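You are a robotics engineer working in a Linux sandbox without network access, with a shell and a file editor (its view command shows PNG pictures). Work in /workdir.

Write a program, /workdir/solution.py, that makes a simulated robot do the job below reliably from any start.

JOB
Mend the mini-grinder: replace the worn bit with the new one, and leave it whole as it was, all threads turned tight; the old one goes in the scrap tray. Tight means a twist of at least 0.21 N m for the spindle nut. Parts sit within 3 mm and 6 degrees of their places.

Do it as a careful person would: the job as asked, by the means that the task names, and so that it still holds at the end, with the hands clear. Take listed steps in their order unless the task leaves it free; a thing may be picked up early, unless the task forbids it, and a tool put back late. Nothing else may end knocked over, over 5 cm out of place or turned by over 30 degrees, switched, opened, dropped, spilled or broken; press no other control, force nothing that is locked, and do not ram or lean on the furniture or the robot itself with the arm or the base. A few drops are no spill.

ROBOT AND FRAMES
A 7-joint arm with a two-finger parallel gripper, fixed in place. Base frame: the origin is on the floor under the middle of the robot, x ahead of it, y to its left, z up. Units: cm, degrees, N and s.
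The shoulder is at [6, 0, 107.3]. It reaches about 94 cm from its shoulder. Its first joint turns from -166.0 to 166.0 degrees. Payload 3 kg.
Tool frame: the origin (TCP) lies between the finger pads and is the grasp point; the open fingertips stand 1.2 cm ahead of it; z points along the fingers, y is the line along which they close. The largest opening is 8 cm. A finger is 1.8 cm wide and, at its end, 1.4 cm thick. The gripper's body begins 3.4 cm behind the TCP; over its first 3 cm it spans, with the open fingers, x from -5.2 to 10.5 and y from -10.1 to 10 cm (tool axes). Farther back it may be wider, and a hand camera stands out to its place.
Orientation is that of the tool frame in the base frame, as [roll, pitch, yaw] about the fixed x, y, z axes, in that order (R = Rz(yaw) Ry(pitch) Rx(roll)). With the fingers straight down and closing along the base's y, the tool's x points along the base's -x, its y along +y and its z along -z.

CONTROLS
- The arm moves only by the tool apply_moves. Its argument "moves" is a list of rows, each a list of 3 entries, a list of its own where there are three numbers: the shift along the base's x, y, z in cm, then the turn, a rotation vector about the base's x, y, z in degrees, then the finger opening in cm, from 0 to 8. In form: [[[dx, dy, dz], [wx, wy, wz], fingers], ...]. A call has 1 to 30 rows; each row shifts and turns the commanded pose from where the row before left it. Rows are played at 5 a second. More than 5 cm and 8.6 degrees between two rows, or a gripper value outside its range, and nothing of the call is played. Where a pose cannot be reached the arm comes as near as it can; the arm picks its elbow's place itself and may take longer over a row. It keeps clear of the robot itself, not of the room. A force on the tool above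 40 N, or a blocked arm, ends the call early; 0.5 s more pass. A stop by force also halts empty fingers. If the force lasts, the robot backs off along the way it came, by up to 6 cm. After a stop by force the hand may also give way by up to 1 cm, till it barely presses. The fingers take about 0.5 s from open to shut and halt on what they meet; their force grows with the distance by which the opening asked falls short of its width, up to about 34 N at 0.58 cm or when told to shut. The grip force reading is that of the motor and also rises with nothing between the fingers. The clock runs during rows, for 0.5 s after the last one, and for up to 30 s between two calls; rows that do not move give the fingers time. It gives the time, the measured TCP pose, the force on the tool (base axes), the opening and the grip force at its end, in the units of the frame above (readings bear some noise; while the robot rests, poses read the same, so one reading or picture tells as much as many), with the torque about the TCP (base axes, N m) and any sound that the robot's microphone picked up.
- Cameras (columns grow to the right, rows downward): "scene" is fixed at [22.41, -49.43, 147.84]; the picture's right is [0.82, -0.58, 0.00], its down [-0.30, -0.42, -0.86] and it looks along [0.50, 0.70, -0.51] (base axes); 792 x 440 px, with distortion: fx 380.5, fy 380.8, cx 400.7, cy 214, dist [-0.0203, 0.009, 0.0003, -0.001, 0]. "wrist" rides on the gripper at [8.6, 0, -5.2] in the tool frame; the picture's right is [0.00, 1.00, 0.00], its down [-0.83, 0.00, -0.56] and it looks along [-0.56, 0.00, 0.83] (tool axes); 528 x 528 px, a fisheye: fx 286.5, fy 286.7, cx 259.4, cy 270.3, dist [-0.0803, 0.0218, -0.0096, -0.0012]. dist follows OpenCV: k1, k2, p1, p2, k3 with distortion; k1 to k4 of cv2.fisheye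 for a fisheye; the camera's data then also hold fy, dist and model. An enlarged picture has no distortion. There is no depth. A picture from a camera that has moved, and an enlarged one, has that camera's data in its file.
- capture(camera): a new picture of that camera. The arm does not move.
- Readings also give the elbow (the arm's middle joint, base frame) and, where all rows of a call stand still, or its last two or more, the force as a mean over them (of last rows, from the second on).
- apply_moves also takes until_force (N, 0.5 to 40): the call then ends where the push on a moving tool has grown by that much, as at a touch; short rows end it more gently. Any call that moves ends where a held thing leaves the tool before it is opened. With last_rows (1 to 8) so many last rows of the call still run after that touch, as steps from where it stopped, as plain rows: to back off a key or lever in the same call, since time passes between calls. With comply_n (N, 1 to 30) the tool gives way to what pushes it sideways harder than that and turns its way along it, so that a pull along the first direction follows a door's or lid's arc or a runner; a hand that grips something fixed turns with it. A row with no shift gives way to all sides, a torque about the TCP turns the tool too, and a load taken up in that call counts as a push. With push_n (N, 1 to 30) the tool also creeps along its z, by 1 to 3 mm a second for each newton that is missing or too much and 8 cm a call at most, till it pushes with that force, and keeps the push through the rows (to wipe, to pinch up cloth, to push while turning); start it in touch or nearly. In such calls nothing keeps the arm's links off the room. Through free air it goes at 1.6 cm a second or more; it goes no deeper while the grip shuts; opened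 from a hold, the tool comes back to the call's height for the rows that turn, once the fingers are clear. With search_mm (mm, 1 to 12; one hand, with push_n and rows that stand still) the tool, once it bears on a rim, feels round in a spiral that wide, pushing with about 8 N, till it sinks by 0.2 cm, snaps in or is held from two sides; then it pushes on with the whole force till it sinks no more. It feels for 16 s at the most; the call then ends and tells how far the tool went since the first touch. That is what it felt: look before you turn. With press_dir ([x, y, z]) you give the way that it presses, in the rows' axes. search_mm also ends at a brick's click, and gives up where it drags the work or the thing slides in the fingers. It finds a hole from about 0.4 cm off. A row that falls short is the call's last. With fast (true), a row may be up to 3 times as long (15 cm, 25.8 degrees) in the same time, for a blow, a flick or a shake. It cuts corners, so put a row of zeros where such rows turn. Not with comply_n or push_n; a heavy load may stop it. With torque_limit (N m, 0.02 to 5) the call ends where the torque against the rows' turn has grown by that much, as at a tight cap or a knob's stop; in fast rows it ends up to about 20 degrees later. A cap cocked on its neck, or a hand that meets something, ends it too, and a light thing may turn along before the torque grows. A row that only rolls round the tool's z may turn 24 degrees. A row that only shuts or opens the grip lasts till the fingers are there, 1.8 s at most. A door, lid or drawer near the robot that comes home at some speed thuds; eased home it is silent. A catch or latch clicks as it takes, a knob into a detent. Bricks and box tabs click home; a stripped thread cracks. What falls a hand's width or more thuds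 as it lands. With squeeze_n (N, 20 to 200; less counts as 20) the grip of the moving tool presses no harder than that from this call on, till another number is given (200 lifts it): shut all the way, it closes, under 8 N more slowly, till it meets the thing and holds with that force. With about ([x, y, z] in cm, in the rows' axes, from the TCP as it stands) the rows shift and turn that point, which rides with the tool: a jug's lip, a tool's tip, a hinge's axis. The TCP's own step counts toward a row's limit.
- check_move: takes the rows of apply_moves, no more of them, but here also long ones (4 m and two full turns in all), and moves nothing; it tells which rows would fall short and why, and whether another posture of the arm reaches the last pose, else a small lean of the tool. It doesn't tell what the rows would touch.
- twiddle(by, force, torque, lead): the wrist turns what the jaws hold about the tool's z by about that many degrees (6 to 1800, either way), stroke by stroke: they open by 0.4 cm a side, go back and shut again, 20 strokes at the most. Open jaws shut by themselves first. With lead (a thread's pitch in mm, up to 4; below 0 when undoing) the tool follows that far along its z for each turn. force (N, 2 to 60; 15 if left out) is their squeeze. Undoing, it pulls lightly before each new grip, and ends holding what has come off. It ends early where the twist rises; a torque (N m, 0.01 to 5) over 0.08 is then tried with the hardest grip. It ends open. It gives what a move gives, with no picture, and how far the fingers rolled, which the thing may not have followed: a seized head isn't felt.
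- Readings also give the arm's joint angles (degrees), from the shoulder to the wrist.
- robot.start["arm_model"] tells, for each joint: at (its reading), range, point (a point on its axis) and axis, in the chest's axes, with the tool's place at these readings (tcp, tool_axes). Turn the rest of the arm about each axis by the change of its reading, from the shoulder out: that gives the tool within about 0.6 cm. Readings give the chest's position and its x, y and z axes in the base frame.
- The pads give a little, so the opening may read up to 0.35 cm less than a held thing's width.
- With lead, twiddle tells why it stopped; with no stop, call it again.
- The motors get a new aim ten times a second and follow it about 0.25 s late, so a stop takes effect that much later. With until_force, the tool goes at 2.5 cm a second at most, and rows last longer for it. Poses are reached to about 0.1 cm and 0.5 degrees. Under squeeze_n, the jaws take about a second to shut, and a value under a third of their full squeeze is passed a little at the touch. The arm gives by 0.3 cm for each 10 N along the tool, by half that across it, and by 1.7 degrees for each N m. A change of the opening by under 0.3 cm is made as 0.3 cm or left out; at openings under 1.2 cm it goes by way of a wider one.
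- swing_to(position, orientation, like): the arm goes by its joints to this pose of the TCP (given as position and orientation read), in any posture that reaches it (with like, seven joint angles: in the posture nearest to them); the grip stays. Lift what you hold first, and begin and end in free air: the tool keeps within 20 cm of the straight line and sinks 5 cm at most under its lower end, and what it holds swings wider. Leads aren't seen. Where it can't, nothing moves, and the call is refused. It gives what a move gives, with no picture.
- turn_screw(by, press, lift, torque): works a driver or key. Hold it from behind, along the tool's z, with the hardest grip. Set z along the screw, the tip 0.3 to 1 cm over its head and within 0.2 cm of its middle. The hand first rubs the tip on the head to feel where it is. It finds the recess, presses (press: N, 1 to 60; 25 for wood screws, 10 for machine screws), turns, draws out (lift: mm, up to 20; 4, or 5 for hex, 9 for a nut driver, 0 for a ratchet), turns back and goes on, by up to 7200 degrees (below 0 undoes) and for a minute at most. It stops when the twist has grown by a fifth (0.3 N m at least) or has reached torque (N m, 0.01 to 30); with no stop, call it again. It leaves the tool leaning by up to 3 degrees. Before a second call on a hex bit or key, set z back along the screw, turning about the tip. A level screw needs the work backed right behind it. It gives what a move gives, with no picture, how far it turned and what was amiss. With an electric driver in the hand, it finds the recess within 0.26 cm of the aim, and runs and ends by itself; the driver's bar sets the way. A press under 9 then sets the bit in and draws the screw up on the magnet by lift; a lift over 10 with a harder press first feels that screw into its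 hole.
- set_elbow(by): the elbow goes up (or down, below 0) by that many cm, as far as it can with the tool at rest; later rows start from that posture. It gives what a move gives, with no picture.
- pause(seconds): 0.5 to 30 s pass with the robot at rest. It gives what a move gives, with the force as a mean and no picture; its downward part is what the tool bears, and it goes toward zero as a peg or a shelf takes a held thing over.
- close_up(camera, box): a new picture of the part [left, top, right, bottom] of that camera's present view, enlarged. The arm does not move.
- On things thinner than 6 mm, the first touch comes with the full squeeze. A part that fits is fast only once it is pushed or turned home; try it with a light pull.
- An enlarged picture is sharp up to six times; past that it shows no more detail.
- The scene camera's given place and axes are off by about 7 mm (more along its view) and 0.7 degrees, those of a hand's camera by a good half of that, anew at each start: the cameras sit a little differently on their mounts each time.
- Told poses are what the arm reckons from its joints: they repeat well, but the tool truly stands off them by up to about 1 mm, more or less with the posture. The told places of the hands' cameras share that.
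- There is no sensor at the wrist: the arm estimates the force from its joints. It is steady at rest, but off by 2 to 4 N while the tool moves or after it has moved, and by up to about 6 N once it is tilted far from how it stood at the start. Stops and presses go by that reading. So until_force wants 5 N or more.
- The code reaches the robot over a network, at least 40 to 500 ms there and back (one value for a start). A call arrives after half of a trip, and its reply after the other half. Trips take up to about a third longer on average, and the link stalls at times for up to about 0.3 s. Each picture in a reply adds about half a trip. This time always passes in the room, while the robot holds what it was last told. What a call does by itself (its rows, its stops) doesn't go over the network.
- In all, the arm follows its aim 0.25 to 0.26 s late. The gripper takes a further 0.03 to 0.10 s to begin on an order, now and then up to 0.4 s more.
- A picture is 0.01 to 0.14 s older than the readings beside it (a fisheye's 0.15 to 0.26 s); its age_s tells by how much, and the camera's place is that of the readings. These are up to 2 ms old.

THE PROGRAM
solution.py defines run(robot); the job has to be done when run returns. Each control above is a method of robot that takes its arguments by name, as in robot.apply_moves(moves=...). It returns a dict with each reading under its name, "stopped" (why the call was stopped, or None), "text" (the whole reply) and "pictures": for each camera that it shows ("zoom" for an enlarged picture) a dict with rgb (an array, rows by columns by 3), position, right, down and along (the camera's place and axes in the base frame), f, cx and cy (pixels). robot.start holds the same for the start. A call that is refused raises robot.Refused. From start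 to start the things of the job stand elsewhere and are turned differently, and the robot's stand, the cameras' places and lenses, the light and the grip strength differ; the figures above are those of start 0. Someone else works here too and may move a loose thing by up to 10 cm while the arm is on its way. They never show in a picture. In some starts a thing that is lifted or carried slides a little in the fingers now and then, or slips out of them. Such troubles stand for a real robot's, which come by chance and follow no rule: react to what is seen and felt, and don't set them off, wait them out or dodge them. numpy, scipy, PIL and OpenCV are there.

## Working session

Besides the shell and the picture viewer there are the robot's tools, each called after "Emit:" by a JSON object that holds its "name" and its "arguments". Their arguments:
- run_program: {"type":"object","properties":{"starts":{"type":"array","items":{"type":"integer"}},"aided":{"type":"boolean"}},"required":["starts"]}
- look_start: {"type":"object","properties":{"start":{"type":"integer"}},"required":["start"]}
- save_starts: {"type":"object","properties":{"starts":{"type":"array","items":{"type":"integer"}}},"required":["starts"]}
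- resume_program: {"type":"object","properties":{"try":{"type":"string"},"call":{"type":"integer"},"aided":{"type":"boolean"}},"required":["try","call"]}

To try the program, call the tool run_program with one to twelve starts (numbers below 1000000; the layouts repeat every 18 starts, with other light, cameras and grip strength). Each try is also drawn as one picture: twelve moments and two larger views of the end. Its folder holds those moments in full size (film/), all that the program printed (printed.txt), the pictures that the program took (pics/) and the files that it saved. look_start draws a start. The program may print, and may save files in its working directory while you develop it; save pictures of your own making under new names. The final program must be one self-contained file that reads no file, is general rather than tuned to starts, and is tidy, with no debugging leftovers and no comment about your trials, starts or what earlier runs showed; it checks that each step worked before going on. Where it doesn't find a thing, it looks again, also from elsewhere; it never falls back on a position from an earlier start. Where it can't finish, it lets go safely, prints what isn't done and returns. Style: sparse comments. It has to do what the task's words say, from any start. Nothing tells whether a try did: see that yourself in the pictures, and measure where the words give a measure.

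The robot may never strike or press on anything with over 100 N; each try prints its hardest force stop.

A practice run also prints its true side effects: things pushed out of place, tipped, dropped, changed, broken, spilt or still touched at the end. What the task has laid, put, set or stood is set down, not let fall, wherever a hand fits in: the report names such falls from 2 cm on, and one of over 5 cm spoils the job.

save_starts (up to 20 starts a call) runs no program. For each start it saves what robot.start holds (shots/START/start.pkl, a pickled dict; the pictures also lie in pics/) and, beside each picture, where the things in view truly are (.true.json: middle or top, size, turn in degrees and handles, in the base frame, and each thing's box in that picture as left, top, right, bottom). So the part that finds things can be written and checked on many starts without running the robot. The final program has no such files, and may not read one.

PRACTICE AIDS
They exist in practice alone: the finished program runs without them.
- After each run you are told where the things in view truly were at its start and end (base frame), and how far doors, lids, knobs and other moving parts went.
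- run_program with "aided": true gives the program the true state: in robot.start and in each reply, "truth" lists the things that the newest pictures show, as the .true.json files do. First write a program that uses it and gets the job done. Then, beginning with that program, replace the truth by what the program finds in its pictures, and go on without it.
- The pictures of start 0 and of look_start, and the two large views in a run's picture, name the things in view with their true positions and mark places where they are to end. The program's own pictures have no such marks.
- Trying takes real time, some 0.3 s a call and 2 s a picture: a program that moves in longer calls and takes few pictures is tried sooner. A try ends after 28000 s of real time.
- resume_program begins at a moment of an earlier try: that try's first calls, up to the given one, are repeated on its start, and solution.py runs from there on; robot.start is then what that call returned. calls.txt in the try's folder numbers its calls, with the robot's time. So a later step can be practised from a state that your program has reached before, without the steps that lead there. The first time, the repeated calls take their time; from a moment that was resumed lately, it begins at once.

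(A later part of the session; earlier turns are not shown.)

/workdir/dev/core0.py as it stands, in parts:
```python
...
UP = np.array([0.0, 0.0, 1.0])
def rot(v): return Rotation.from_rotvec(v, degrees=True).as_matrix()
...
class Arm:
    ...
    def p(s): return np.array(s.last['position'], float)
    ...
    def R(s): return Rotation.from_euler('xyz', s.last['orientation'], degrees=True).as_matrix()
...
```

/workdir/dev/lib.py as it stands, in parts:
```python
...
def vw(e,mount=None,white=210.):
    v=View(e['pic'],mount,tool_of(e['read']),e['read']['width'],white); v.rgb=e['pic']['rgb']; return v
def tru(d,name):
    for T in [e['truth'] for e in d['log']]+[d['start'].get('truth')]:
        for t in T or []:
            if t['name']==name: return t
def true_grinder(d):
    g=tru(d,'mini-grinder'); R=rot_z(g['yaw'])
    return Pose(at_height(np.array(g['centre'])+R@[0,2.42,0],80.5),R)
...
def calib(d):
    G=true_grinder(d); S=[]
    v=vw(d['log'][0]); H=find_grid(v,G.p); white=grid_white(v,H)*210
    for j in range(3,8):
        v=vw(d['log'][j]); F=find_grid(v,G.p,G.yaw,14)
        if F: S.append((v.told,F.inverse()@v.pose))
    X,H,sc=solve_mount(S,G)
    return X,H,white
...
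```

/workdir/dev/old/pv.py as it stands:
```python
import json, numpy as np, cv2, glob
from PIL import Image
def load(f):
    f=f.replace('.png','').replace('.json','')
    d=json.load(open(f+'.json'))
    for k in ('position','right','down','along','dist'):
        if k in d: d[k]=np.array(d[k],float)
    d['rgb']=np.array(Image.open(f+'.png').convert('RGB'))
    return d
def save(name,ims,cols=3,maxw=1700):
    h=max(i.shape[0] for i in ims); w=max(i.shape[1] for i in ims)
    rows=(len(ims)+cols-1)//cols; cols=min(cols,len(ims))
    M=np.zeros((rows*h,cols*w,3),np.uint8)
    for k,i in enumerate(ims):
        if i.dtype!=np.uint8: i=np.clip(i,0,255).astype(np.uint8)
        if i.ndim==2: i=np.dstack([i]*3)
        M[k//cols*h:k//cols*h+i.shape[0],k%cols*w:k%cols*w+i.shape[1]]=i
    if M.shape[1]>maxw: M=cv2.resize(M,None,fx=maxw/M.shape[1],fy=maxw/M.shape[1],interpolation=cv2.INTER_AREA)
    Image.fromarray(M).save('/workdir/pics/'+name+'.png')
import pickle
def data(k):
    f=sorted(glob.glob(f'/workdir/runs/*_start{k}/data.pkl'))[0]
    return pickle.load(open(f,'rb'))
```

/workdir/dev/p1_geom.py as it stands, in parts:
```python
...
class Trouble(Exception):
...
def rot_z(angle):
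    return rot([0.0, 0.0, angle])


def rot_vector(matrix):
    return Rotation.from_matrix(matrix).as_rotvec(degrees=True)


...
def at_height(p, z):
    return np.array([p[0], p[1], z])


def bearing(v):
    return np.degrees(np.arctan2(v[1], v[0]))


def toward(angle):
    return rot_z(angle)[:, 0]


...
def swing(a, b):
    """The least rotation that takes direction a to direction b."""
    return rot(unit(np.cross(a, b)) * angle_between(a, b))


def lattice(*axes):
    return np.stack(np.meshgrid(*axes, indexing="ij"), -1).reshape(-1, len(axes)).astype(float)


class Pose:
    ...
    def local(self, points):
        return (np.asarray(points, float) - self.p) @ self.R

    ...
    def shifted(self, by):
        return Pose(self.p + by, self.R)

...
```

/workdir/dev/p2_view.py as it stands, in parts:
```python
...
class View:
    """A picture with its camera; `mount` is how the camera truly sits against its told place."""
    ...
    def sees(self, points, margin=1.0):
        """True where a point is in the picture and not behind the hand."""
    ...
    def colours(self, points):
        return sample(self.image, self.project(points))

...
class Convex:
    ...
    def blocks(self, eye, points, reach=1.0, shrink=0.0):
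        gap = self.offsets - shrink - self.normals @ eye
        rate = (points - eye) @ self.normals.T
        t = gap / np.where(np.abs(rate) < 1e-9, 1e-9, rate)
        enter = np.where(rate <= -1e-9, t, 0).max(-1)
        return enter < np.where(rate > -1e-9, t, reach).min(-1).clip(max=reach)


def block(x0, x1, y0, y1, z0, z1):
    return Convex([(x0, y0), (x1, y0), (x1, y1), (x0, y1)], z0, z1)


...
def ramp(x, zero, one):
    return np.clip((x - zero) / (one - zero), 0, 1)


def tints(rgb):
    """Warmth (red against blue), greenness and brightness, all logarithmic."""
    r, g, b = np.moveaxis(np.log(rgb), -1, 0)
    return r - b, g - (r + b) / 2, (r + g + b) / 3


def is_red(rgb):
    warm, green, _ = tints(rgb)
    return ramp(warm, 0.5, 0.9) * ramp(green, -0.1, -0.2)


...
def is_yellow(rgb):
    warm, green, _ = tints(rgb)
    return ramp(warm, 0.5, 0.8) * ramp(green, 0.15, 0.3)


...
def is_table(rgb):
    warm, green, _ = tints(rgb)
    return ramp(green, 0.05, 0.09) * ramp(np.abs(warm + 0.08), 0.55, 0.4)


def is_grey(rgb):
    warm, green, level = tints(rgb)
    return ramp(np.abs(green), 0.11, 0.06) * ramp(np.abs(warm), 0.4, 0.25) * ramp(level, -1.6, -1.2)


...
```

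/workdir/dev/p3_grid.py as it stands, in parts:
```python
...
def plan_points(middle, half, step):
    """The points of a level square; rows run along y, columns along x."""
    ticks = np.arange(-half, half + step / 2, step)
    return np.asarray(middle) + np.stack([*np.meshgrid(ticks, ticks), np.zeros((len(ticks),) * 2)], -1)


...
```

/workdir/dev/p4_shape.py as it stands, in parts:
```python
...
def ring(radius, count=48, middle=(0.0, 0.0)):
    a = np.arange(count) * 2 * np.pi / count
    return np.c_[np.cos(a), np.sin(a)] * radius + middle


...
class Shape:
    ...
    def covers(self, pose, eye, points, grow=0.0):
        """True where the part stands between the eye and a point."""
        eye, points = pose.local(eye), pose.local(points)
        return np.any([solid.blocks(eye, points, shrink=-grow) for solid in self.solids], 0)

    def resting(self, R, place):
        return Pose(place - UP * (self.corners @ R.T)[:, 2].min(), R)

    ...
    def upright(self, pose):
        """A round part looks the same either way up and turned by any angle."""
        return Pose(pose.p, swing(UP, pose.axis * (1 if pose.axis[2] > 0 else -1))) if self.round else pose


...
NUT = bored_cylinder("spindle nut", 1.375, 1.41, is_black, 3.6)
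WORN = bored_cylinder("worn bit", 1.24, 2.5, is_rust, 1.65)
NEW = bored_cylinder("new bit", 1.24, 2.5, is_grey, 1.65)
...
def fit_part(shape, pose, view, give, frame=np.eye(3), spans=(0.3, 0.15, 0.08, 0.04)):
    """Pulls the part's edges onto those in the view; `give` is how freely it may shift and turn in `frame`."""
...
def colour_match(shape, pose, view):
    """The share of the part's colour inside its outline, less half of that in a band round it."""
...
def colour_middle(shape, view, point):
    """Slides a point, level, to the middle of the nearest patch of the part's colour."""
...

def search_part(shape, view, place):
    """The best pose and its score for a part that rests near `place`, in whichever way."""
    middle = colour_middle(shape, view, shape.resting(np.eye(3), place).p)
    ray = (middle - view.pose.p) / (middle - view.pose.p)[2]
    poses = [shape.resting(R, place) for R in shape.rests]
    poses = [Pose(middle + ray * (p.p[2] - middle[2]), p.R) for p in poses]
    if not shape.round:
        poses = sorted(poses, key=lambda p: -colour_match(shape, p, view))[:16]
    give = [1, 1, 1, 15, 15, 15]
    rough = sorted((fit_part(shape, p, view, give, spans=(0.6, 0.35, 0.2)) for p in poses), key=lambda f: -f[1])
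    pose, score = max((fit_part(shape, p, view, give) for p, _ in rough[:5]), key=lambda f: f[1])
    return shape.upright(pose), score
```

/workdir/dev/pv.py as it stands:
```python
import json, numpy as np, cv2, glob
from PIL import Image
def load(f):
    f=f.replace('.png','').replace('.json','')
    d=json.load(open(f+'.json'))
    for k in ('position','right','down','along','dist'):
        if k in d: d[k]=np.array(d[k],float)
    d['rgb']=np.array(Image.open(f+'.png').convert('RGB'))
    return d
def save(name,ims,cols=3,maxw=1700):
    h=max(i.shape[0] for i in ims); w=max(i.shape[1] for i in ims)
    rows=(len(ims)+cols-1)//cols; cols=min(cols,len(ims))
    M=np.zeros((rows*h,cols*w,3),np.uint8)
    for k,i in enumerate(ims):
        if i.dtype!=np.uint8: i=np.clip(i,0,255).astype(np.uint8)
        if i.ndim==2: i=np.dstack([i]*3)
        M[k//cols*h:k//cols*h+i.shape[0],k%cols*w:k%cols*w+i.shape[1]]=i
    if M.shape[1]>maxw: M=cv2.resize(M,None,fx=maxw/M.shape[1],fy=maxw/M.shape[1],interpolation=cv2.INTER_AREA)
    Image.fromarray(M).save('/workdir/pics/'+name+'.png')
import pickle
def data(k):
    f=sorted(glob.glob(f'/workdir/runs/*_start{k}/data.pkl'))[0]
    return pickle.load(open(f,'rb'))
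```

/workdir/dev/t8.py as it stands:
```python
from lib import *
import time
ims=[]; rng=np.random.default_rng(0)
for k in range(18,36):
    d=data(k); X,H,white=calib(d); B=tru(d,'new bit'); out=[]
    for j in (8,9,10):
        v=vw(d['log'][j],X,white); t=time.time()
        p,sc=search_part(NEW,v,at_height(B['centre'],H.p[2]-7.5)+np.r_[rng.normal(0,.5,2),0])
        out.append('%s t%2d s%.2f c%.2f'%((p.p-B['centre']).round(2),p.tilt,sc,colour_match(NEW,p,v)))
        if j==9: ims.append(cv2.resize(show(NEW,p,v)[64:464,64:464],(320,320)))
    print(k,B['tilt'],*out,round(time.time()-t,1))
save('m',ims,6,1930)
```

View /workdir/pics/m.png

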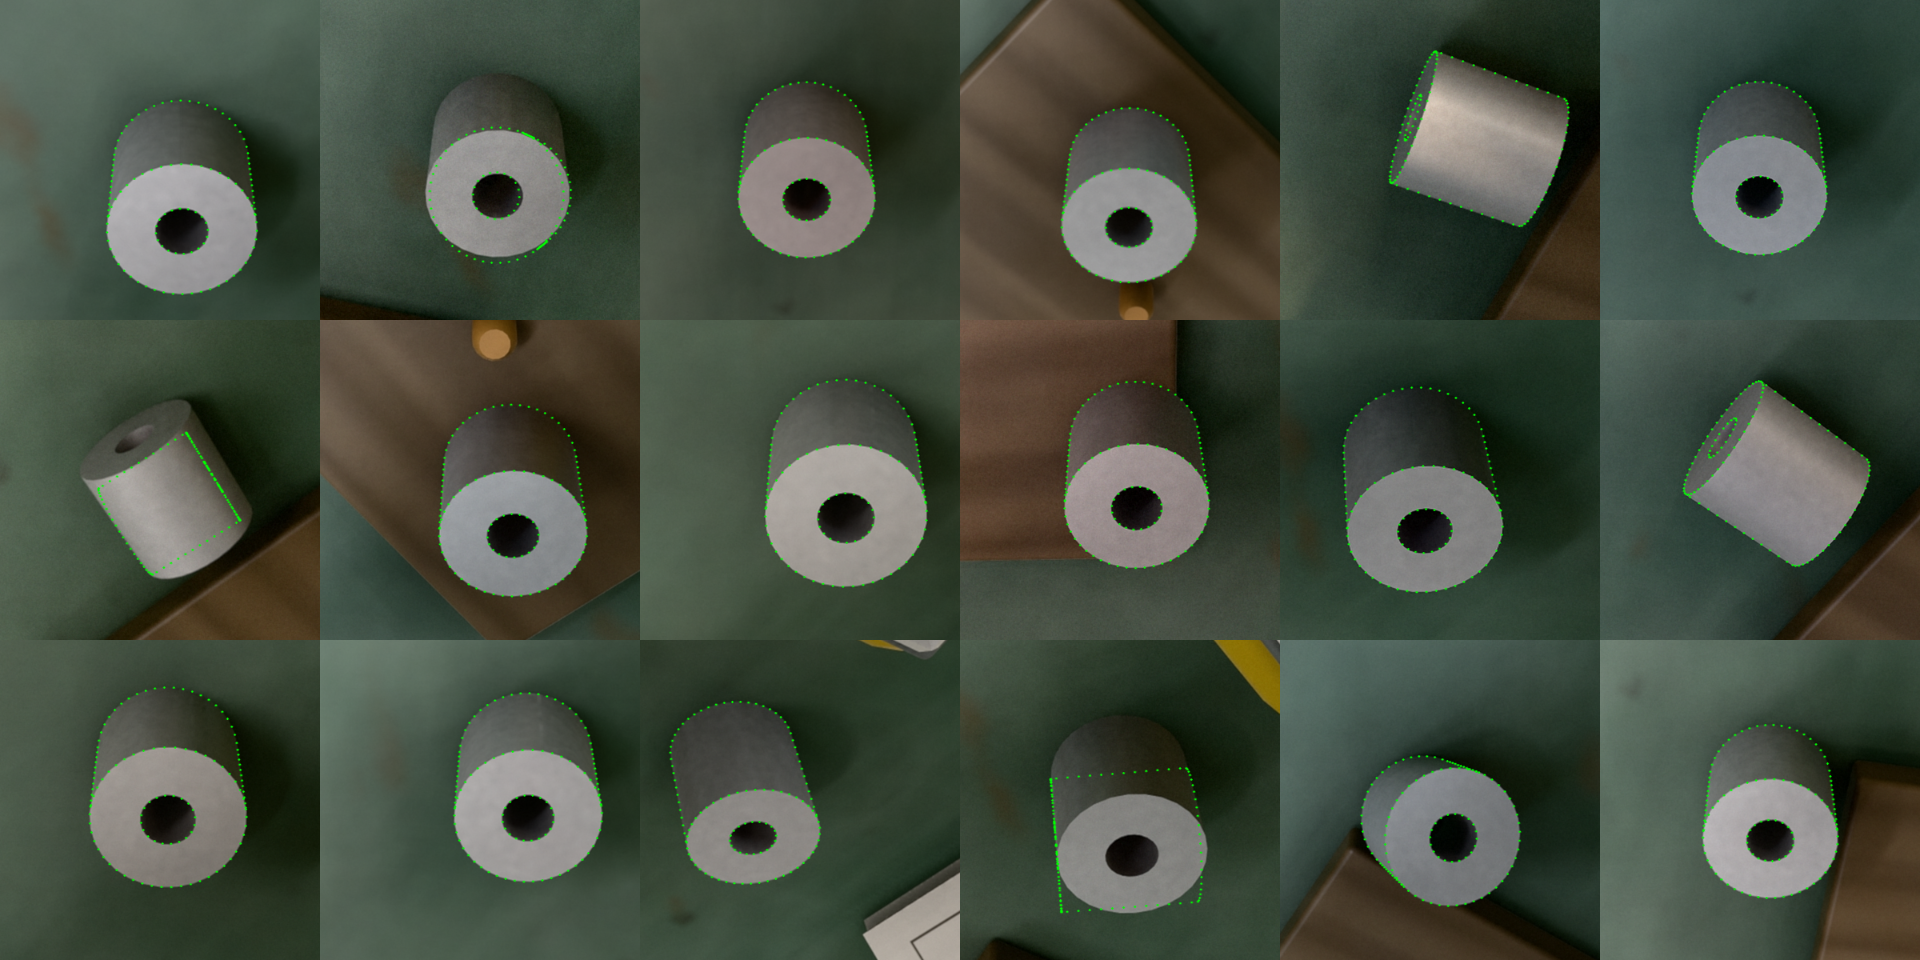

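```bash
cd /workdir/dev; python3 - <<'E'
s=open('p2_view.py').read()
s=s.replace("ramp(level, -1.6, -1.2)","ramp(level, -2.2, -1.8)")
open('p2_view.py','w').write(s)
s=open('p4_shape.py').read()
s=s.replace('1.24, 2.5','1.25, 2.5')
a=s.index('def search_part')
s=s[:a]+'''def search_part(shape, view, place):
    """The best pose and its score for a part that rests near `place`, in whichever way."""
    middle = colour_middle(shape, view, shape.resting(np.eye(3), place).p)
    ray = (middle - view.pose.p) / (middle - view.pose.p)[2]
    poses = [shape.resting(R, place) for R in shape.rests]
    poses = [Pose(middle + ray * (p.p[2] - middle[2]), p.R) for p in poses]
    if not shape.round:
        poses = sorted(poses, key=lambda p: -colour_match(shape, p, view))[:12]

    def ranked(poses, give, spans):
        fits = [fit_part(shape, pose, view, give, spans=spans) for pose in poses]
        return sorted(((p, score * colour_match(shape, p, view)) for p, score in fits), key=lambda f: -f[1])

    poses += [p.shifted(np.r_[step, 0]) for p in poses if p.tilt < 1 or p.tilt > 80 for step in ring(0.45, 3)]
    rough = ranked(poses, [1, 1, 0.05, 2, 2, 5], (0.6, 0.35, 0.2))
    pose, score = ranked([p for p, _ in rough[:8]], [1, 1, 1, 15, 15, 15], (0.3, 0.3, 0.15, 0.08, 0.04))[0]
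    return shape.upright(pose), score


'''
open('p4_shape.py','w').write(s)
E
python3 t8.py | cut -c1-150
```

```text
18 0 [ 0.16 -0.01  0.2 ] t 0 s0.88 c0.93 [ 0.21  0.04 -0.06] t 0 s0.76 c0.81 [ 0.21  0.03 -0.05] t 0 s0.95 c0.96 0.7
19 0 [-0.07 -0.01  0.24] t 0 s0.83 c0.91 [-0.03  0.01  0.19] t 0 s0.73 c0.78 [-0.06 -0.04  0.22] t 0 s0.94 c0.95 0.7
20 0 [-0.11  0.04 -0.01] t 0 s0.89 c0.92 [-0.1   0.1   0.14] t 0 s0.90 c0.90 [-0.07  0.03 -0.05] t 0 s0.92 c0.92 0.8
21 0 [ 0.   -0.06  0.13] t 0 s0.74 c0.76 [ 1.02 -0.54 -0.76] t89 s0.39 c0.75 [ 0.01 -0.11  0.12] t 0 s0.92 c0.94 0.8
22 90 [ 0.03 -0.1  -0.  ] t89 s0.92 c0.96 [ 0.08 -0.05 -0.1 ] t89 s0.95 c0.97 [ 0.05  0.   -0.13] t89 s0.94 c0.95 0.7
23 0 [ 0.02 -0.05  0.36] t 0 s0.93 c0.94 [0.07 0.   0.22] t 0 s0.89 c0.90 [ 0.01 -0.    0.22] t 0 s0.95 c0.95 0.7
24 90 [-0.07  0.09  0.14] t89 s0.90 c0.93 [ 0.03  0.06 -0.01] t89 s0.85 c0.87 [0.03 0.07 0.02] t89 s0.89 c0.91 0.7
25 0 [ 0.02 -0.09  0.14] t 0 s0.79 c0.84 [ 0.06 -0.02  0.1 ] t 0 s0.73 c0.78 [ 0.1  -0.01  0.08] t 0 s0.96 c0.96 0.7
26 0 [-0.26 -0.01  0.12] t 0 s0.89 c0.91 [-0.15 -0.03  0.05] t 0 s0.92 c0.92 [-0.16 -0.02  0.02] t 0 s0.95 c0.95 0.8
27 0 [-0.06 -0.    0.06] t 0 s0.86 c0.88 [ 0.28 -0.07 -0.22] t 5 s0.50 c0.82 [ 0.11  0.15 -0.18] t 2 s0.76 c0.92 0.8
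28 0 [-0.02 -0.23  0.17] t 0 s0.84 c0.90 [ 0.01 -0.16  0.25] t 0 s0.71 c0.75 [ 0.01 -0.22  0.31] t 0 s0.91 c0.92 0.8
29 90 [-0.11 -0.04  0.15] t89 s0.93 c0.96 [-0.1  -0.02  0.18] t89 s0.97 c0.97 [-0.1  -0.05  0.17] t89 s0.96 c0.98 0.7
30 0 [-0.04 -0.08  0.27] t 0 s0.81 c0.90 [ 0.03 -0.06  0.19] t 0 s0.75 c0.80 [ 0.03 -0.08  0.14] t 0 s0.94 c0.96 0.7
31 0 [-0.01  0.05  0.18] t 0 s0.89 c0.93 [-0.    0.06  0.1 ] t 0 s0.89 c0.89 [-0.02 -0.01  0.2 ] t 0 s0.96 c0.96 0.7
32 0 [-0.02  0.03  0.25] t 0 s0.95 c0.95 [-0.05  0.17  0.22] t 0 s0.95 c0.95 [-0.02  0.01  0.18] t 0 s0.94 c0.94 0.7
33 0 [-0.01  0.08  0.39] t 1 s0.82 c0.91 [-0.17  0.09  0.31] t 1 s0.61 c0.65 [-0.08 -0.04  0.33] t 1 s0.86 c0.91 0.7
34 25 [ 0.06 -0.06  0.18] t24 s0.91 c0.92 [ 0.11 -0.18  0.08] t24 s0.83 c0.88 [ 0.14 -0.13  0.12] t24 s0.96 c0.96 0.7
35 0 [ 0.23 -0.19  0.25] t 0 s0.86 c0.89 [ 0.08 -0.12  0.1 ] t 0 s0.76 c0.81 [ 0.13 -0.11  0.15] t 0 s0.94 c0.95 0.7
```

```bash
cd /workdir/dev; python3 - <<'E'
s=open('p4_shape.py').read()
s=s.replace("    poses += [p.shifted(np.r_[step, 0]) for p in poses if p.tilt < 1 or p.tilt > 80 for step in ring(0.45, 3)]\n",
"""    poses += [p.shifted(ray * up + np.r_[step, 0]) for p in poses if p.tilt < 1 for step in ring(0.4, 4) for up in (0, 1)]
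    poses += [p.shifted(ray * 0.5 + np.r_[step, 0]) for p in poses if p.tilt > 80 for step in ring(0.4, 3)]
""")
s=s.replace("[1, 1, 0.05, 2, 2, 5]","[1, 1, 0.1, 1, 1, 5]")
open('p4_shape.py','w').write(s)
E
python3 t8.py | cut -c1-150 | awk '{print}' | egrep '^(21|24|27|33|34|22)'
```

```text
21 0 [-0.   -0.06  0.15] t 0 s0.74 c0.76 [ 0.03 -0.06  0.13] t 0 s0.91 c0.91 [ 0.01 -0.11  0.12] t 0 s0.93 c0.94 0.7
22 90 [ 0.04 -0.09 -0.02] t89 s0.92 c0.96 [ 0.08 -0.05 -0.1 ] t89 s0.94 c0.97 [ 0.05  0.   -0.13] t89 s0.94 c0.95 0.7
24 90 [-0.07  0.1   0.14] t89 s0.90 c0.93 [ 0.03  0.06 -0.01] t89 s0.85 c0.87 [0.03 0.07 0.02] t89 s0.89 c0.91 0.7
27 0 [-0.07 -0.01  0.08] t 0 s0.87 c0.88 [0.   0.01 0.04] t 0 s0.80 c0.81 [-0.01 -0.01  0.07] t 0 s0.94 c0.94 0.7
33 0 [-0.02  0.08  0.41] t 1 s0.82 c0.91 [-0.17  0.09  0.31] t 1 s0.61 c0.65 [-0.08 -0.04  0.32] t 1 s0.86 c0.91 0.8
34 25 [ 0.05 -0.07  0.21] t24 s0.91 c0.92 [ 0.12 -0.18  0.06] t24 s0.83 c0.87 [ 0.14 -0.13  0.12] t24 s0.96 c0.96 0.8
```

```bash
cd /workdir/dev; python3 - <<'E'
s=open('p2_view.py').read()
s=s.replace('''    warm, green, _ = tints(rgb)
    return ramp(warm, 0.2, 0.35) * ramp(green, -0.18, -0.1) * ramp(green, 0.16, 0.08)''','''    warm, green, level = tints(rgb)
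    return ramp(warm, 0.2, 0.35) * ramp(green, -0.18, -0.1) * ramp(green, 0.16, 0.08) * ramp(level, -0.2, -0.4)''')
open('p2_view.py','w').write(s)
E
cat > p5_arm.py <<'E'
# ---------------------------------------------------------------- the arm

SHOULDER = np.array([6.0, 0.0, 107.3])
DOWN = np.diag([1.0, -1.0, -1.0])
STILL = [0.0, 0.0, 0.0]


def hand(heading, lean=0.0):
    """The tool's axes, fingers down and camera toward `heading`; a positive lean raises the camera."""
    return rot_z(heading) @ rot([0.0, -lean, 0.0]) @ DOWN


def azimuth(p):
    return bearing(p - SHOULDER)


def roll_and_lean(tool):
    """The heading counted from the arm's own direction (the wrist cannot pass 45), and the lean as a vector."""
    lean = rot_vector(swing(-UP, tool.axis))
    return (bearing(rot(-lean) @ tool.R[:, 0]) - azimuth(tool.p) - 45) % 360 + 45, lean


def spare_reach(tool):
    flange = tool.p - 20.7 * tool.axis - SHOULDER
    along = flange @ tool.axis
    return 71.9 - np.hypot(along, np.linalg.norm(flange - along * tool.axis) - 8.8)


def drawn_in(tool, spare=2.0):
    while spare_reach(tool) < spare:
        tool = tool.shifted(-0.5 * toward(azimuth(tool.p)))
    return tool


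class Arm:
    def __init__(self, robot):
        self.robot, self.opening = robot, 8.0
        self.note(robot.start)

    def note(self, reply):
        self.pose = Pose(reply["position"], Rotation.from_euler("xyz", reply["orientation"], degrees=True).as_matrix())
        self.width, self.wrist, self.settled = reply["width"], reply["joint angles"][6], False
        return reply

    def settle(self):
        if not self.settled:
            self.note(self.robot.pause(seconds=0.5))
            self.settled = True

    def path(self, start, end, step):
        (roll0, lean0), (roll1, lean1) = roll_and_lean(start), roll_and_lean(end)
        roll0 += 360 * round((180 - self.wrist - roll0) / 360)
        first, last = roll0 + azimuth(start.p), roll1 + azimuth(end.p)
        turn = np.hypot(last - first, np.linalg.norm(lean1 - lean0))
        count = int(max(np.linalg.norm(end.p - start.p) / step, turn / 7)) + 1
        return [Pose(start.p + t * (end.p - start.p), rot(lean0 + t * (lean1 - lean0)) @ hand(first + t * (last - first)))
                for t in np.linspace(0, 1, count + 1)]

    def play(self, poses, **options):
        """Moves through the poses; gives the reason for a stop, if there was one."""
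        rows = [[(b.p - a.p).tolist(), rot_vector(b.R @ a.R.T).tolist(), self.opening] for a, b in zip(poses, poses[1:])]
        for first in range(0, len(rows), 30):
            stopped = self.note(self.robot.apply_moves(moves=rows[first:first + 30], **options))["stopped"]
            if stopped:
                return stopped
        return None

    def go(self, target, step=4.0, **options):
        stopped = self.play(self.path(self.pose, target, step), **options)
        if stopped:
            raise Trouble(f"a move was stopped: {stopped}")
        if np.linalg.norm(self.pose.p - target.p) > 0.6 or np.linalg.norm(rot_vector(self.pose.R @ target.R.T)) > 3:
            raise Trouble("a move fell short")

    def rise(self, by, step=1.5):
        self.play([self.pose.shifted(UP * by * t) for t in np.linspace(0, 1, int(by / step) + 2)])

    def lower(self, z, force=6.0, step=0.25):
        """Goes straight down to that height or till a touch."""
        drop = self.pose.p[2] - z
        rows = np.linspace(0, drop, int(abs(drop) / step) + 2)
        return self.play([self.pose.shifted(-UP * d) for d in rows], until_force=force)

    def set_fingers(self, opening):
        self.opening = float(np.clip(opening, 0, 8))
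        self.play([self.pose] * 4)

    def feel_for_hole(self):
        self.play([self.pose] * 3, push_n=8, search_mm=3, press_dir=[0, 0, -1])

    def twiddle(self, **arguments):
        return self.note(self.robot.twiddle(**arguments))["stopped"] or ""


E
cat > p6_bench.py <<'E'
# ---------------------------------------------------------------- the bench

def box_points(x0, x1, y0, y1, z0, z1, step):
    return lattice(*(np.linspace(a, b, int(abs(b - a) / step) + 2) for a, b in ((x0, x1), (y0, y1), (z0, z1))))


HAND_POINTS = np.vstack([box_points(*box, 2.2) for box in (
    (-2.1, 2.1, -10.1, 10.1, -6, -3.4), (-3.1, 3.1, -10.3, 10.3, -10.5, -6), (-5.3, -2.5, -2, 2, -9, -4.5),
    (7.3, 9.2, -1.5, 1.5, -8.3, -4.4), (9.2, 11.3, -1.5, 1.5, -8.3, -6.3), (3, 8, -1.5, 1.5, -9.5, -7),
    (-4.6, 4.6, -4.6, 4.6, -26, -11))])
FINGER_POINTS = np.vstack([box_points(-0.9, 0.9, 0, 1.45, -1, 1.2, 0.5), box_points(-1, 1, 0.5, 2.8, -3.4, -1, 1.0)])
FIXTURES = [BODY, block(-0.5, 0.5, -0.5, 0.5, 0, 4.1), block(-1, 1, 1.3, 2.5, 0, 2.6),
            block(4.1, 4.6, 1.5, 2, 0, 2.5), block(-4.6, -4.1, 1.5, 2, 0, 2.5)]


def finger_points(opening):
    one = FINGER_POINTS + [0, opening / 2, 0]
    return np.vstack([one, one * [1, -1, 1]])


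class Bench:
    """The table round the grinder, from one picture from above: what is free and how high the rest stands."""
    STEP, HALF, BOARD, TRAY = 0.3, 51.0, 1.0, 2.8

    def __init__(self, view, grinder, parts):
        self.view, self.level = view, grinder.p[2] + BODY.low
        self.points = plan_points(at_height(grinder.p, self.level), self.HALF, self.STEP)
        colour, eye = view.colours(self.points), view.pose.p
        self.seen = view.sees(self.points) & ~BODY.blocks(grinder.local(eye), grinder.local(self.points), shrink=-0.5)
        bare = self.seen.copy()
        for shape, pose in parts.items():
            bare &= ~shape.covers(pose, eye, self.points, 0.4)
        table = self.morph(bare & (is_table(colour) > 0.5), cv2.MORPH_CLOSE, 1.2)
        self.top = self.hull(np.any(self.patches(self.morph(table, cv2.MORPH_OPEN, 3), 100, np.inf) or [table], 0))
        other = self.top & bare & ~table & (np.maximum.reduce([k(colour) for k in (is_wood, is_blue)]) < 0.5)
        self.tall = np.zeros_like(table)
        for patch in self.patches(self.morph(other, cv2.MORPH_OPEN, 2), 120, np.inf):
            self.tall |= self.hull(patch)
        self.free = table & self.top & ~self.tall
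        trays, boards = self.prisms(is_blue, self.TRAY), self.prisms(is_wood, self.BOARD)
        self.tray = max(trays, key=np.sum, default=None)
        self.ground = np.where(self.tall, np.minimum(4 + 3.5 * self.depth(self.tall), 27.0), 0.0)
        for masks, height in ((trays, self.TRAY), (boards, self.BOARD)):
            for mask in masks:
                self.ground = np.maximum(self.ground, mask * height)

    def morph(self, image, operation, size):
        kernel = cv2.getStructuringElement(cv2.MORPH_ELLIPSE, (int(size / self.STEP) | 1,) * 2)
        return cv2.morphologyEx(image.astype(np.float32), operation, kernel).astype(image.dtype)

    def depth(self, mask):
        return ndimage.distance_transform_edt(mask) * self.STEP

    def patches(self, mask, least, most):
        labels, _ = ndimage.label(mask)
        areas = np.bincount(labels.ravel())[1:] * self.STEP ** 2
        return [labels == i + 1 for i in np.flatnonzero((areas > least) & (areas < most))]

    def filled(self, cells):
        mask = np.zeros(self.points.shape[:2], np.uint8)
        if len(cells):
            cv2.fillConvexPoly(mask, cv2.convexHull(np.int32(cells)), 1)
        return mask > 0

    def hull(self, mask):
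        return self.filled(np.argwhere(mask)[:, ::-1])

    def prisms(self, kind, height):
        """The footprints of things of that colour and height."""
        foot, head = (kind(self.view.colours(self.points + z * UP)) > 0.5 for z in (0, height))
        mask = self.morph(foot & head & self.top & self.seen & ~self.tall, cv2.MORPH_OPEN, 1.5)
        return [self.hull(patch) for patch in self.patches(mask, 25, 250)]

    def cells(self, points):
        index = np.round((np.asarray(points)[..., :2] - self.points[0, 0, :2]) / self.STEP)
        return index.clip(0, len(self.points) - 1).astype(int)

    def at(self, image, points):
        cells = self.cells(points)
        return image[cells[..., 1], cells[..., 0]]


class Room:
    """Heights over the bench with the grinder and the given parts on it."""

    def __init__(self, bench, grinder, parts):
        self.bench, self.exact = bench, bench.ground + bench.level
        solids = [(s, grinder) for s in FIXTURES] + [(s, pose) for shape, pose in parts.items() for s in shape.solids]
        for solid, pose in solids:
            corners = pose(solid.corners)
            self.exact = np.maximum(self.exact, bench.filled(bench.cells(corners)) * corners[:, 2].max())
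        self.wide = bench.morph(self.exact, cv2.MORPH_DILATE, 3.6)

    def gap(self, points, heights):
        return (points[:, 2] - self.bench.at(heights, points)).min()

    def spare(self, tool, opening):
        """How far the hand could sink before it came too near anything."""
        return min(self.gap(tool(finger_points(opening)), self.exact) - 0.2, self.gap(tool(HAND_POINTS), self.wide) - 0.5)

    def lift(self, tools, points):
        """How much higher these tool points must ride to pass well over everything."""
        return max(1.0 - self.gap(tool(points), self.wide) for tool in tools)


E
cat > t8.py <<'E'
from lib import *
import time
ims=[]
for k in range(18,36):
    d=data(k); X,H,white=calib(d); v=vw(d['log'][0],X,white); t=time.time()
    parts={s:H@s.seat for s in (HOOD,NUT,WORN)}
    b=Bench(v,H,parts); r=Room(b,H,parts); t=time.time()-t
    im=v.colours(b.points)*200*b.seen[...,None]
    h=r.exact-b.level
    im[...,0]+=np.sqrt(h.clip(0))*40; im[...,1]+=b.free*60; im[...,2]+=(~b.top)*80
    ims.append(im[::-1])
    T=tru(d,'mini scrap'); print(k,(b.points[b.tray].mean(0)-T['top']).round(1),round(t,2),end='; ')
save('m',ims,6,1930)
E
python3 t8.py
```

```text
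18 [ 0.6  0.1 -0.5] 0.46; 19 [ 0.3  0.3 -0.3] 0.36; 20 [-0.2 -0.1 -0.5] 0.34; 21 [ 0.5  0.4 -0.4] 0.43; 22 [ 0.1  0.2 -0.6] 0.35; 23 [-0.  -0.5 -0.3] 0.36; 24 [-0.   0.  -0.5] 0.36; 25 [-0.  -0.1 -0.4] 0.36; 26 [ 0.4 -0.2 -0.5] 0.49; 27 [-0.2 -0.1 -0.5] 0.39; 28 [ 0.8 -0.3 -0.4] 0.39; 29 [-0.2 -0.3 -0.3] 0.42; 30 [ 0.1  0.2 -0.4] 0.36; 31 [-0.1  0.  -0.4] 0.42; 32 [ 0.1  0.3 -0.3] 0.35; 33 [-0.1  0.1 -0.1] 0.34; 34 [ 0.3  0.1 -0.4] 0.43; 35 [ 0.5  0.3 -0.4] 0.35; 
```

View /workdir/pics/m.png

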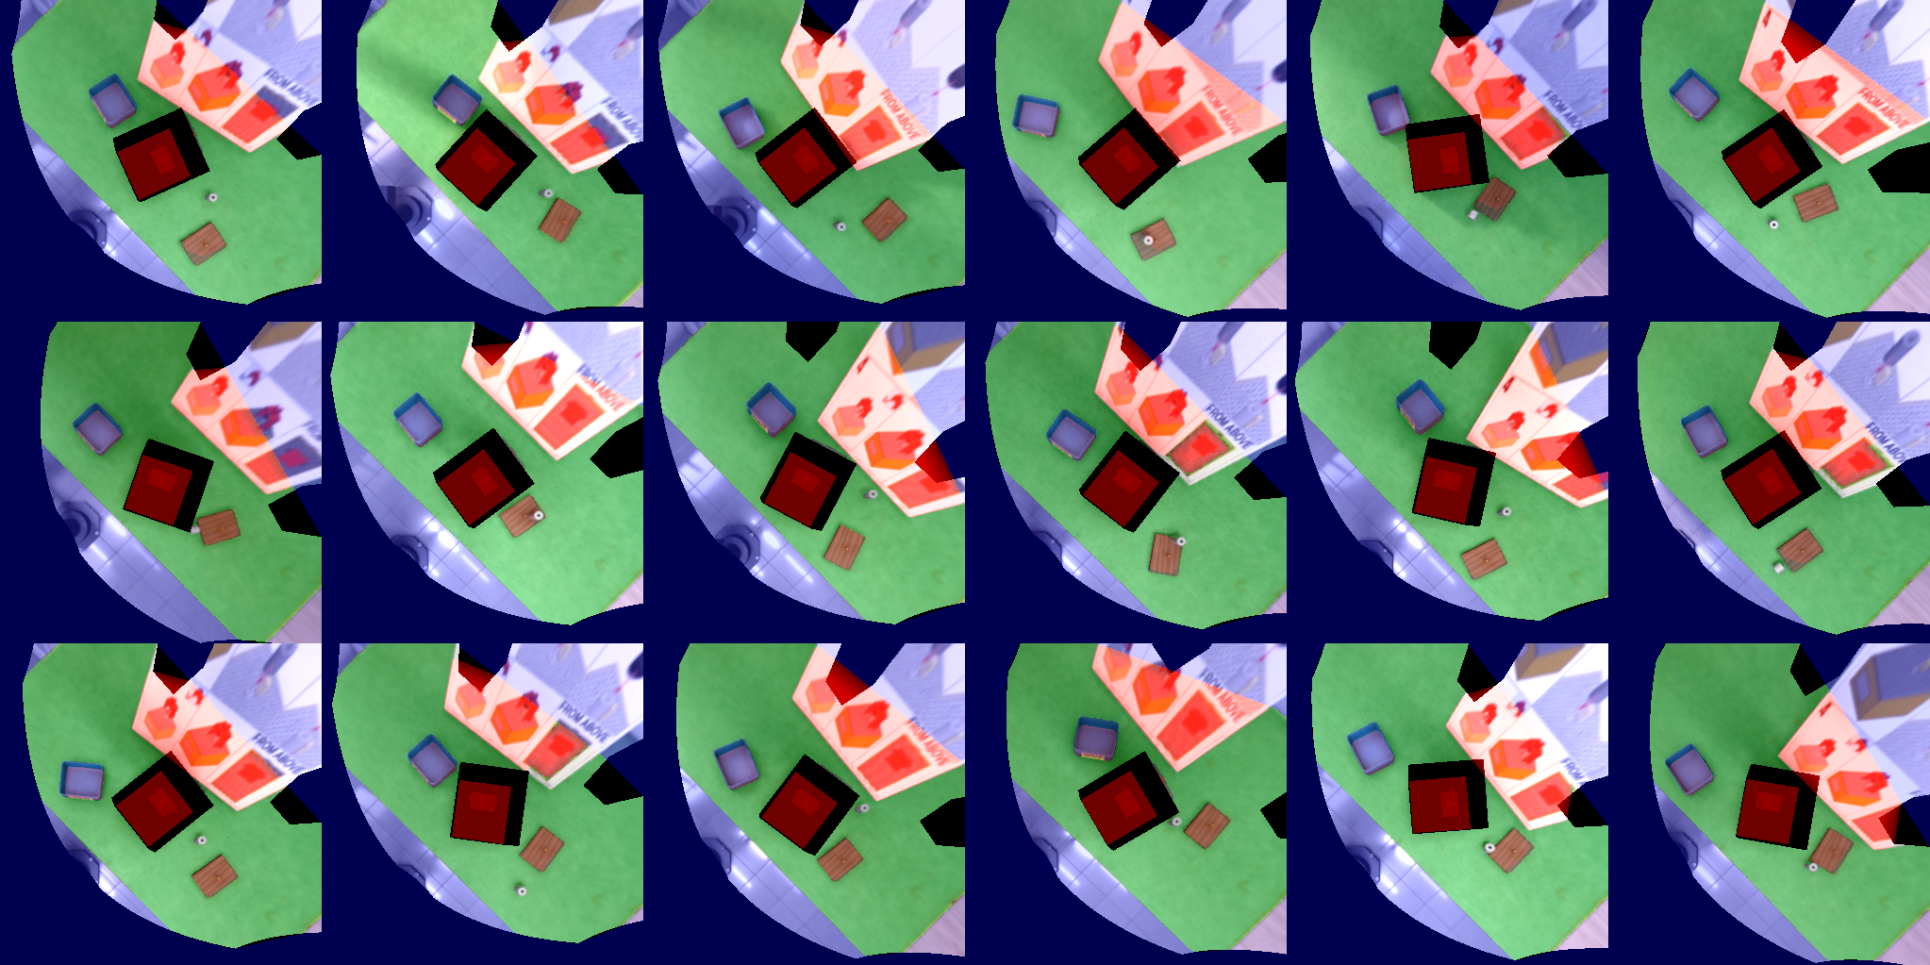

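```bash
cd /workdir/dev; python3 - <<'E'
s=open('p2_view.py').read()
s=s.replace('''    warm, green, level = tints(rgb)
    return ramp(warm, 0.2, 0.35) * ramp(green, -0.18, -0.1) * ramp(green, 0.16, 0.08) * ramp(level, -0.2, -0.4)''','''    warm, green, _ = tints(rgb)
    return ramp(warm, 0.12, 0.24) * ramp(green, -0.18, -0.1) * ramp(green, 0.12, 0.06)''')
open('p2_view.py','w').write(s)
s=open('p6_bench.py').read()
s=s.replace('''        other = self.top & bare & ~table & (np.maximum.reduce([k(colour) for k in (is_wood, is_blue)]) < 0.5)
        self.tall = np.zeros_like(table)
        for patch in self.patches(self.morph(other, cv2.MORPH_OPEN, 2), 120, np.inf):
''','''        paper = self.morph(self.top & bare & (is_grey(colour) > 0.5), cv2.MORPH_CLOSE, 0.9)
        self.tall = np.zeros_like(table)
        for patch in self.patches(self.morph(paper, cv2.MORPH_OPEN, 0.9) & (self.depth(self.top) > 2), 100, np.inf):
''')
s=s.replace("self.depth(self.tall), 27.0)","self.depth(self.tall | ~self.top), 27.0)")
open('p6_bench.py','w').write(s)
E
sed -i 's/im\[...,0\]+=np.sqrt(h.clip(0))\*40/im[...,0]+=(h>0.5)*60+np.sqrt(h.clip(0))*25/' t8.py; python3 t8.py
```

```text
18 [ 0.6  0.1 -0.5] 0.44; 19 [ 0.3  0.3 -0.3] 0.33; 20 [-0.2 -0.1 -0.5] 0.36; 21 [ 0.5  0.4 -0.4] 0.33; 22 [ 0.1  0.2 -0.6] 0.33; 23 [-0.  -0.5 -0.3] 0.4; 24 [-0.   0.  -0.5] 0.33; 25 [-0.  -0.1 -0.4] 0.32; 26 [ 0.4 -0.2 -0.5] 0.42; 27 [-0.2 -0.1 -0.5] 0.34; 28 [ 0.8 -0.3 -0.4] 0.32; 29 [-0.2 -0.3 -0.3] 0.42; 30 [ 0.1  0.2 -0.4] 0.34; 31 [-0.1  0.  -0.4] 0.34; 32 [ 0.1  0.3 -0.3] 0.42; 33 [-0.1  0.1 -0.1] 0.35; 34 [ 0.3  0.1 -0.4] 0.36; 35 [ 0.5  0.3 -0.4] 0.36; 
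```

View /workdir/pics/m.png

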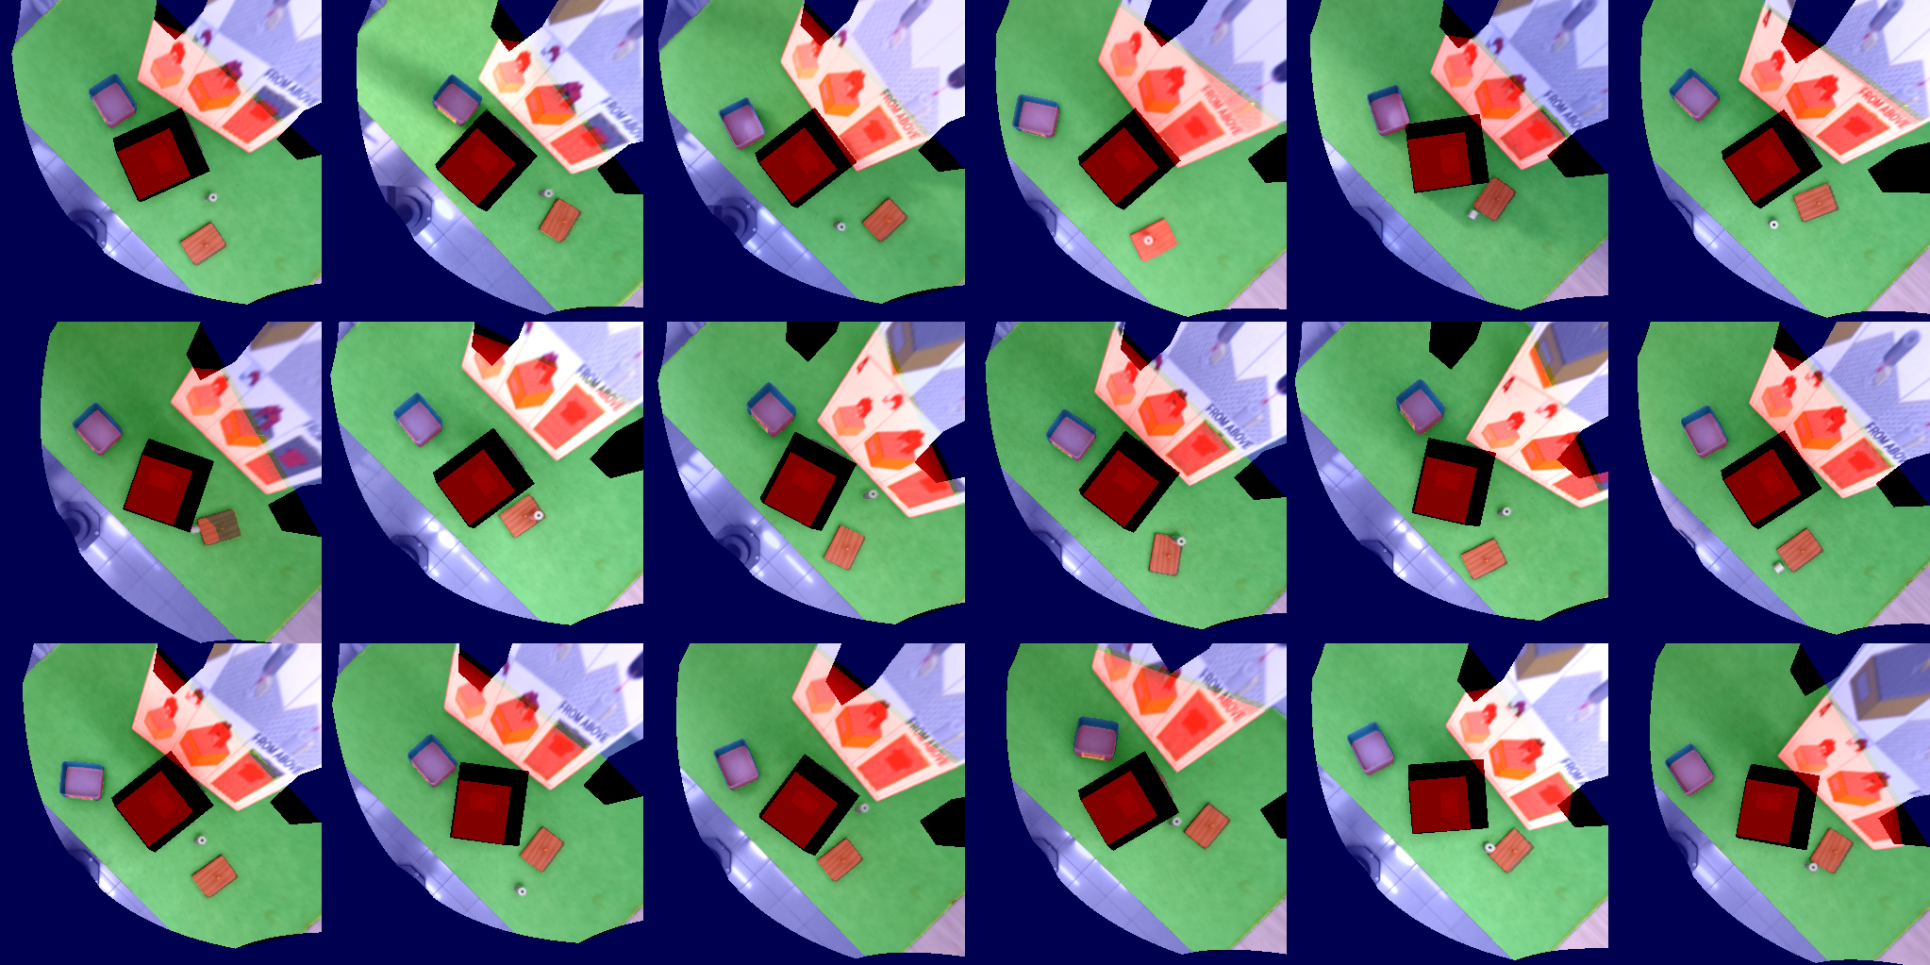

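```bash
cd /workdir/dev; python3 - <<'E'
s=open('p2_view.py').read()
s=s.replace('''    return ramp(warm, 0.12, 0.24) * ramp(green, -0.18, -0.1) * ramp(green, 0.12, 0.06)''','''    return ramp(warm, 0.1, 0.2) * ramp(green, -0.18, -0.1) * ramp(warm / 2 - green, 0.0, 0.06)''')
s=s.replace('''    return ramp(green, 0.05, 0.09) * ramp(np.abs(warm + 0.08), 0.55, 0.4)''','''    return ramp(green, 0.05, 0.09) * ramp(warm, -0.65, -0.5) * ramp(warm / 2 - green, 0.0, -0.06)''')
open('p2_view.py','w').write(s)
s=open('p6_bench.py').read()
s=s.replace("> 2), 100, np.inf)","> 2), 170, np.inf)")
open('p6_bench.py','w').write(s)
E
cat > t9.py <<'E'
from lib import *
import pickle
for k in range(18,36):
    d=data(k); X,H,white=calib(d); v=vw(d['log'][0],X,white)
    parts={s:H@s.seat for s in (HOOD,NUT,WORN)}
    b=Bench(v,H,parts)
    print(k,'board',round((b.ground==1).sum()*.09),'tall',round(b.tall.sum()*.09),'tray',round(b.tray.sum()*.09),end='; ')
print()
def scene_candidates(view):
    points=plan_points([40,0,77],70,0.5)
    yellow=is_yellow(view.colours(points))*view.sees(points)*(view.pose.local(points)[...,2]>10)
    red=is_red(view.colours(points+7*UP))*view.sees(points)
    s=ndimage.gaussian_filter(yellow,10)
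    pk=(s==ndimage.maximum_filter(s,40))&(s>0.01)
    o=np.argsort(-s[pk])
    return points[pk][o],s[pk][o]
for k in range(36):
    if k<18:
        st=pickle.load(open(f'/workdir/shots/{k}/start.pkl','rb')); G=true_grinder(data(k+18))
    else: st=data(k)['start']; G=true_grinder(data(k))
    P,s=scene_candidates(View(st['pictures']['scene']))
    print(k,[((p-G.p)[:2].round().tolist(),round(float(x),2)) for p,x in zip(P[:3],s)])
E
python3 t9.py
```

```text
18 board 103 tall 854 tray 118; 19 board 100 tall 738 tray 109; 20 board 100 tall 1045 tray 119; 21 board 102 tall 1313 tray 111; 22 board 98 tall 827 tray 118; 23 board 102 tall 1320 tray 115; 24 board 105 tall 604 tray 118; 25 board 97 tall 1005 tray 115; 26 board 105 tall 1241 tray 110; 27 board 100 tall 920 tray 119; 28 board 134 tall 1066 tray 114; 29 board 104 tall 1002 tray 121; 30 board 104 tall 991 tray 117; 31 board 102 tall 850 tray 118; 32 board 103 tall 1086 tray 120; 33 board 106 tall 931 tray 123; 34 board 94 tall 927 tray 121; 35 board 104 tall 890 tray 122; 
0 [([-25.0, -24.0], 0.65), ([-2.0, -9.0], 0.5), ([-2.0, -55.0], 0.26)]
1 [([-8.0, 3.0], 0.28), ([20.0, 27.0], 0.19)]
2 [([11.0, 34.0], 0.22), ([-6.0, 6.0], 0.16)]
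3 [([-7.0, 3.0], 0.36)]
4 [([-3.0, 8.0], 0.16)]
5 [([-3.0, -11.0], 0.41), ([41.0, -102.0], 0.38), ([22.0, -86.0], 0.32)]
6 [([-22.0, -20.0], 0.59), ([9.0, -54.0], 0.45), ([43.0, -96.0], 0.23)]
7 [([-18.0, -25.0], 0.57), ([-1.0, -8.0], 0.56), ([5.0, -48.0], 0.41)]
8 [([-8.0, 1.0], 0.25), ([27.0, 21.0], 0.19), ([22.0, 5.0], 0.13)]
9 [([49.0, -118.0], 0.73), ([-17.0, -39.0], 0.71), ([25.0, -97.0], 0.52)]
10 [([-10.0, -35.0], 0.7), ([0.0, -9.0], 0.44), ([26.0, 9.0], 0.31)]
11 [([-9.0, 2.0], 0.21), ([11.0, 10.0], 0.15)]
12 [([-6.0, 5.0], 0.2)]
13 [([53.0, -126.0], 0.97), ([-13.0, -46.0], 0.74), ([21.0, -97.0], 0.5)]
14 [([-36.0, -22.0], 0.8), ([38.0, -109.0], 0.77), ([15.0, -85.0], 0.55)]
15 [([-30.0, -14.0], 0.68), ([-4.0, -8.0], 0.46), ([3.0, -48.0], 0.42)]
16 [([-4.0, 8.0], 0.22), ([21.0, -50.0], 0.01)]
17 [([-6.0, 0.0], 0.27), ([28.0, 15.0], 0.12)]
18 [([-7.0, 6.0], 0.25)]
19 [([-2.0, 6.0], 0.22), ([13.0, 23.0], 0.1)]
20 [([1.0, 7.0], 0.25), ([66.0, -56.0], 0.02), ([66.0, -43.0], 0.02)]
21 [([-34.0, -30.0], 0.83), ([31.0, -112.0], 0.69), ([-2.0, -59.0], 0.67)]
22 [([-7.0, 8.0], 0.2)]
23 [([-8.0, 6.0], 0.27), ([14.0, 28.0], 0.15)]
24 [([-23.0, -14.0], 0.68), ([-7.0, -33.0], 0.64), ([0.0, -8.0], 0.35)]
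25 [([-1.0, -7.0], 0.53), ([13.0, -49.0], 0.25), ([-3.0, -33.0], 0.23)]
26 [([-9.0, 1.0], 0.31), ([29.0, 23.0], 0.27), ([21.0, 5.0], 0.15)]
27 [([-8.0, 4.0], 0.21)]
28 [([-9.0, 0.0], 0.24), ([25.0, 5.0], 0.11), ([58.0, -52.0], 0.02)]
29 [([-9.0, 3.0], 0.41), ([28.0, 23.0], 0.2)]
30 [([-1.0, -12.0], 0.47), ([-23.0, -28.0], 0.42), ([7.0, -59.0], 0.34)]
31 [([-8.0, -0.0], 0.41)]
32 [([-28.0, -20.0], 0.81), ([4.0, -53.0], 0.6), ([-2.0, -8.0], 0.4)]
33 [([-22.0, -22.0], 0.67), ([-1.0, -8.0], 0.59), ([7.0, 32.0], 0.33)]
34 [([23.0, 27.0], 0.25), ([-10.0, -3.0], 0.12), ([17.0, 8.0], 0.11)]
35 [([-33.0, -22.0], 0.82), ([33.0, -105.0], 0.72), ([15.0, -84.0], 0.58)]
```

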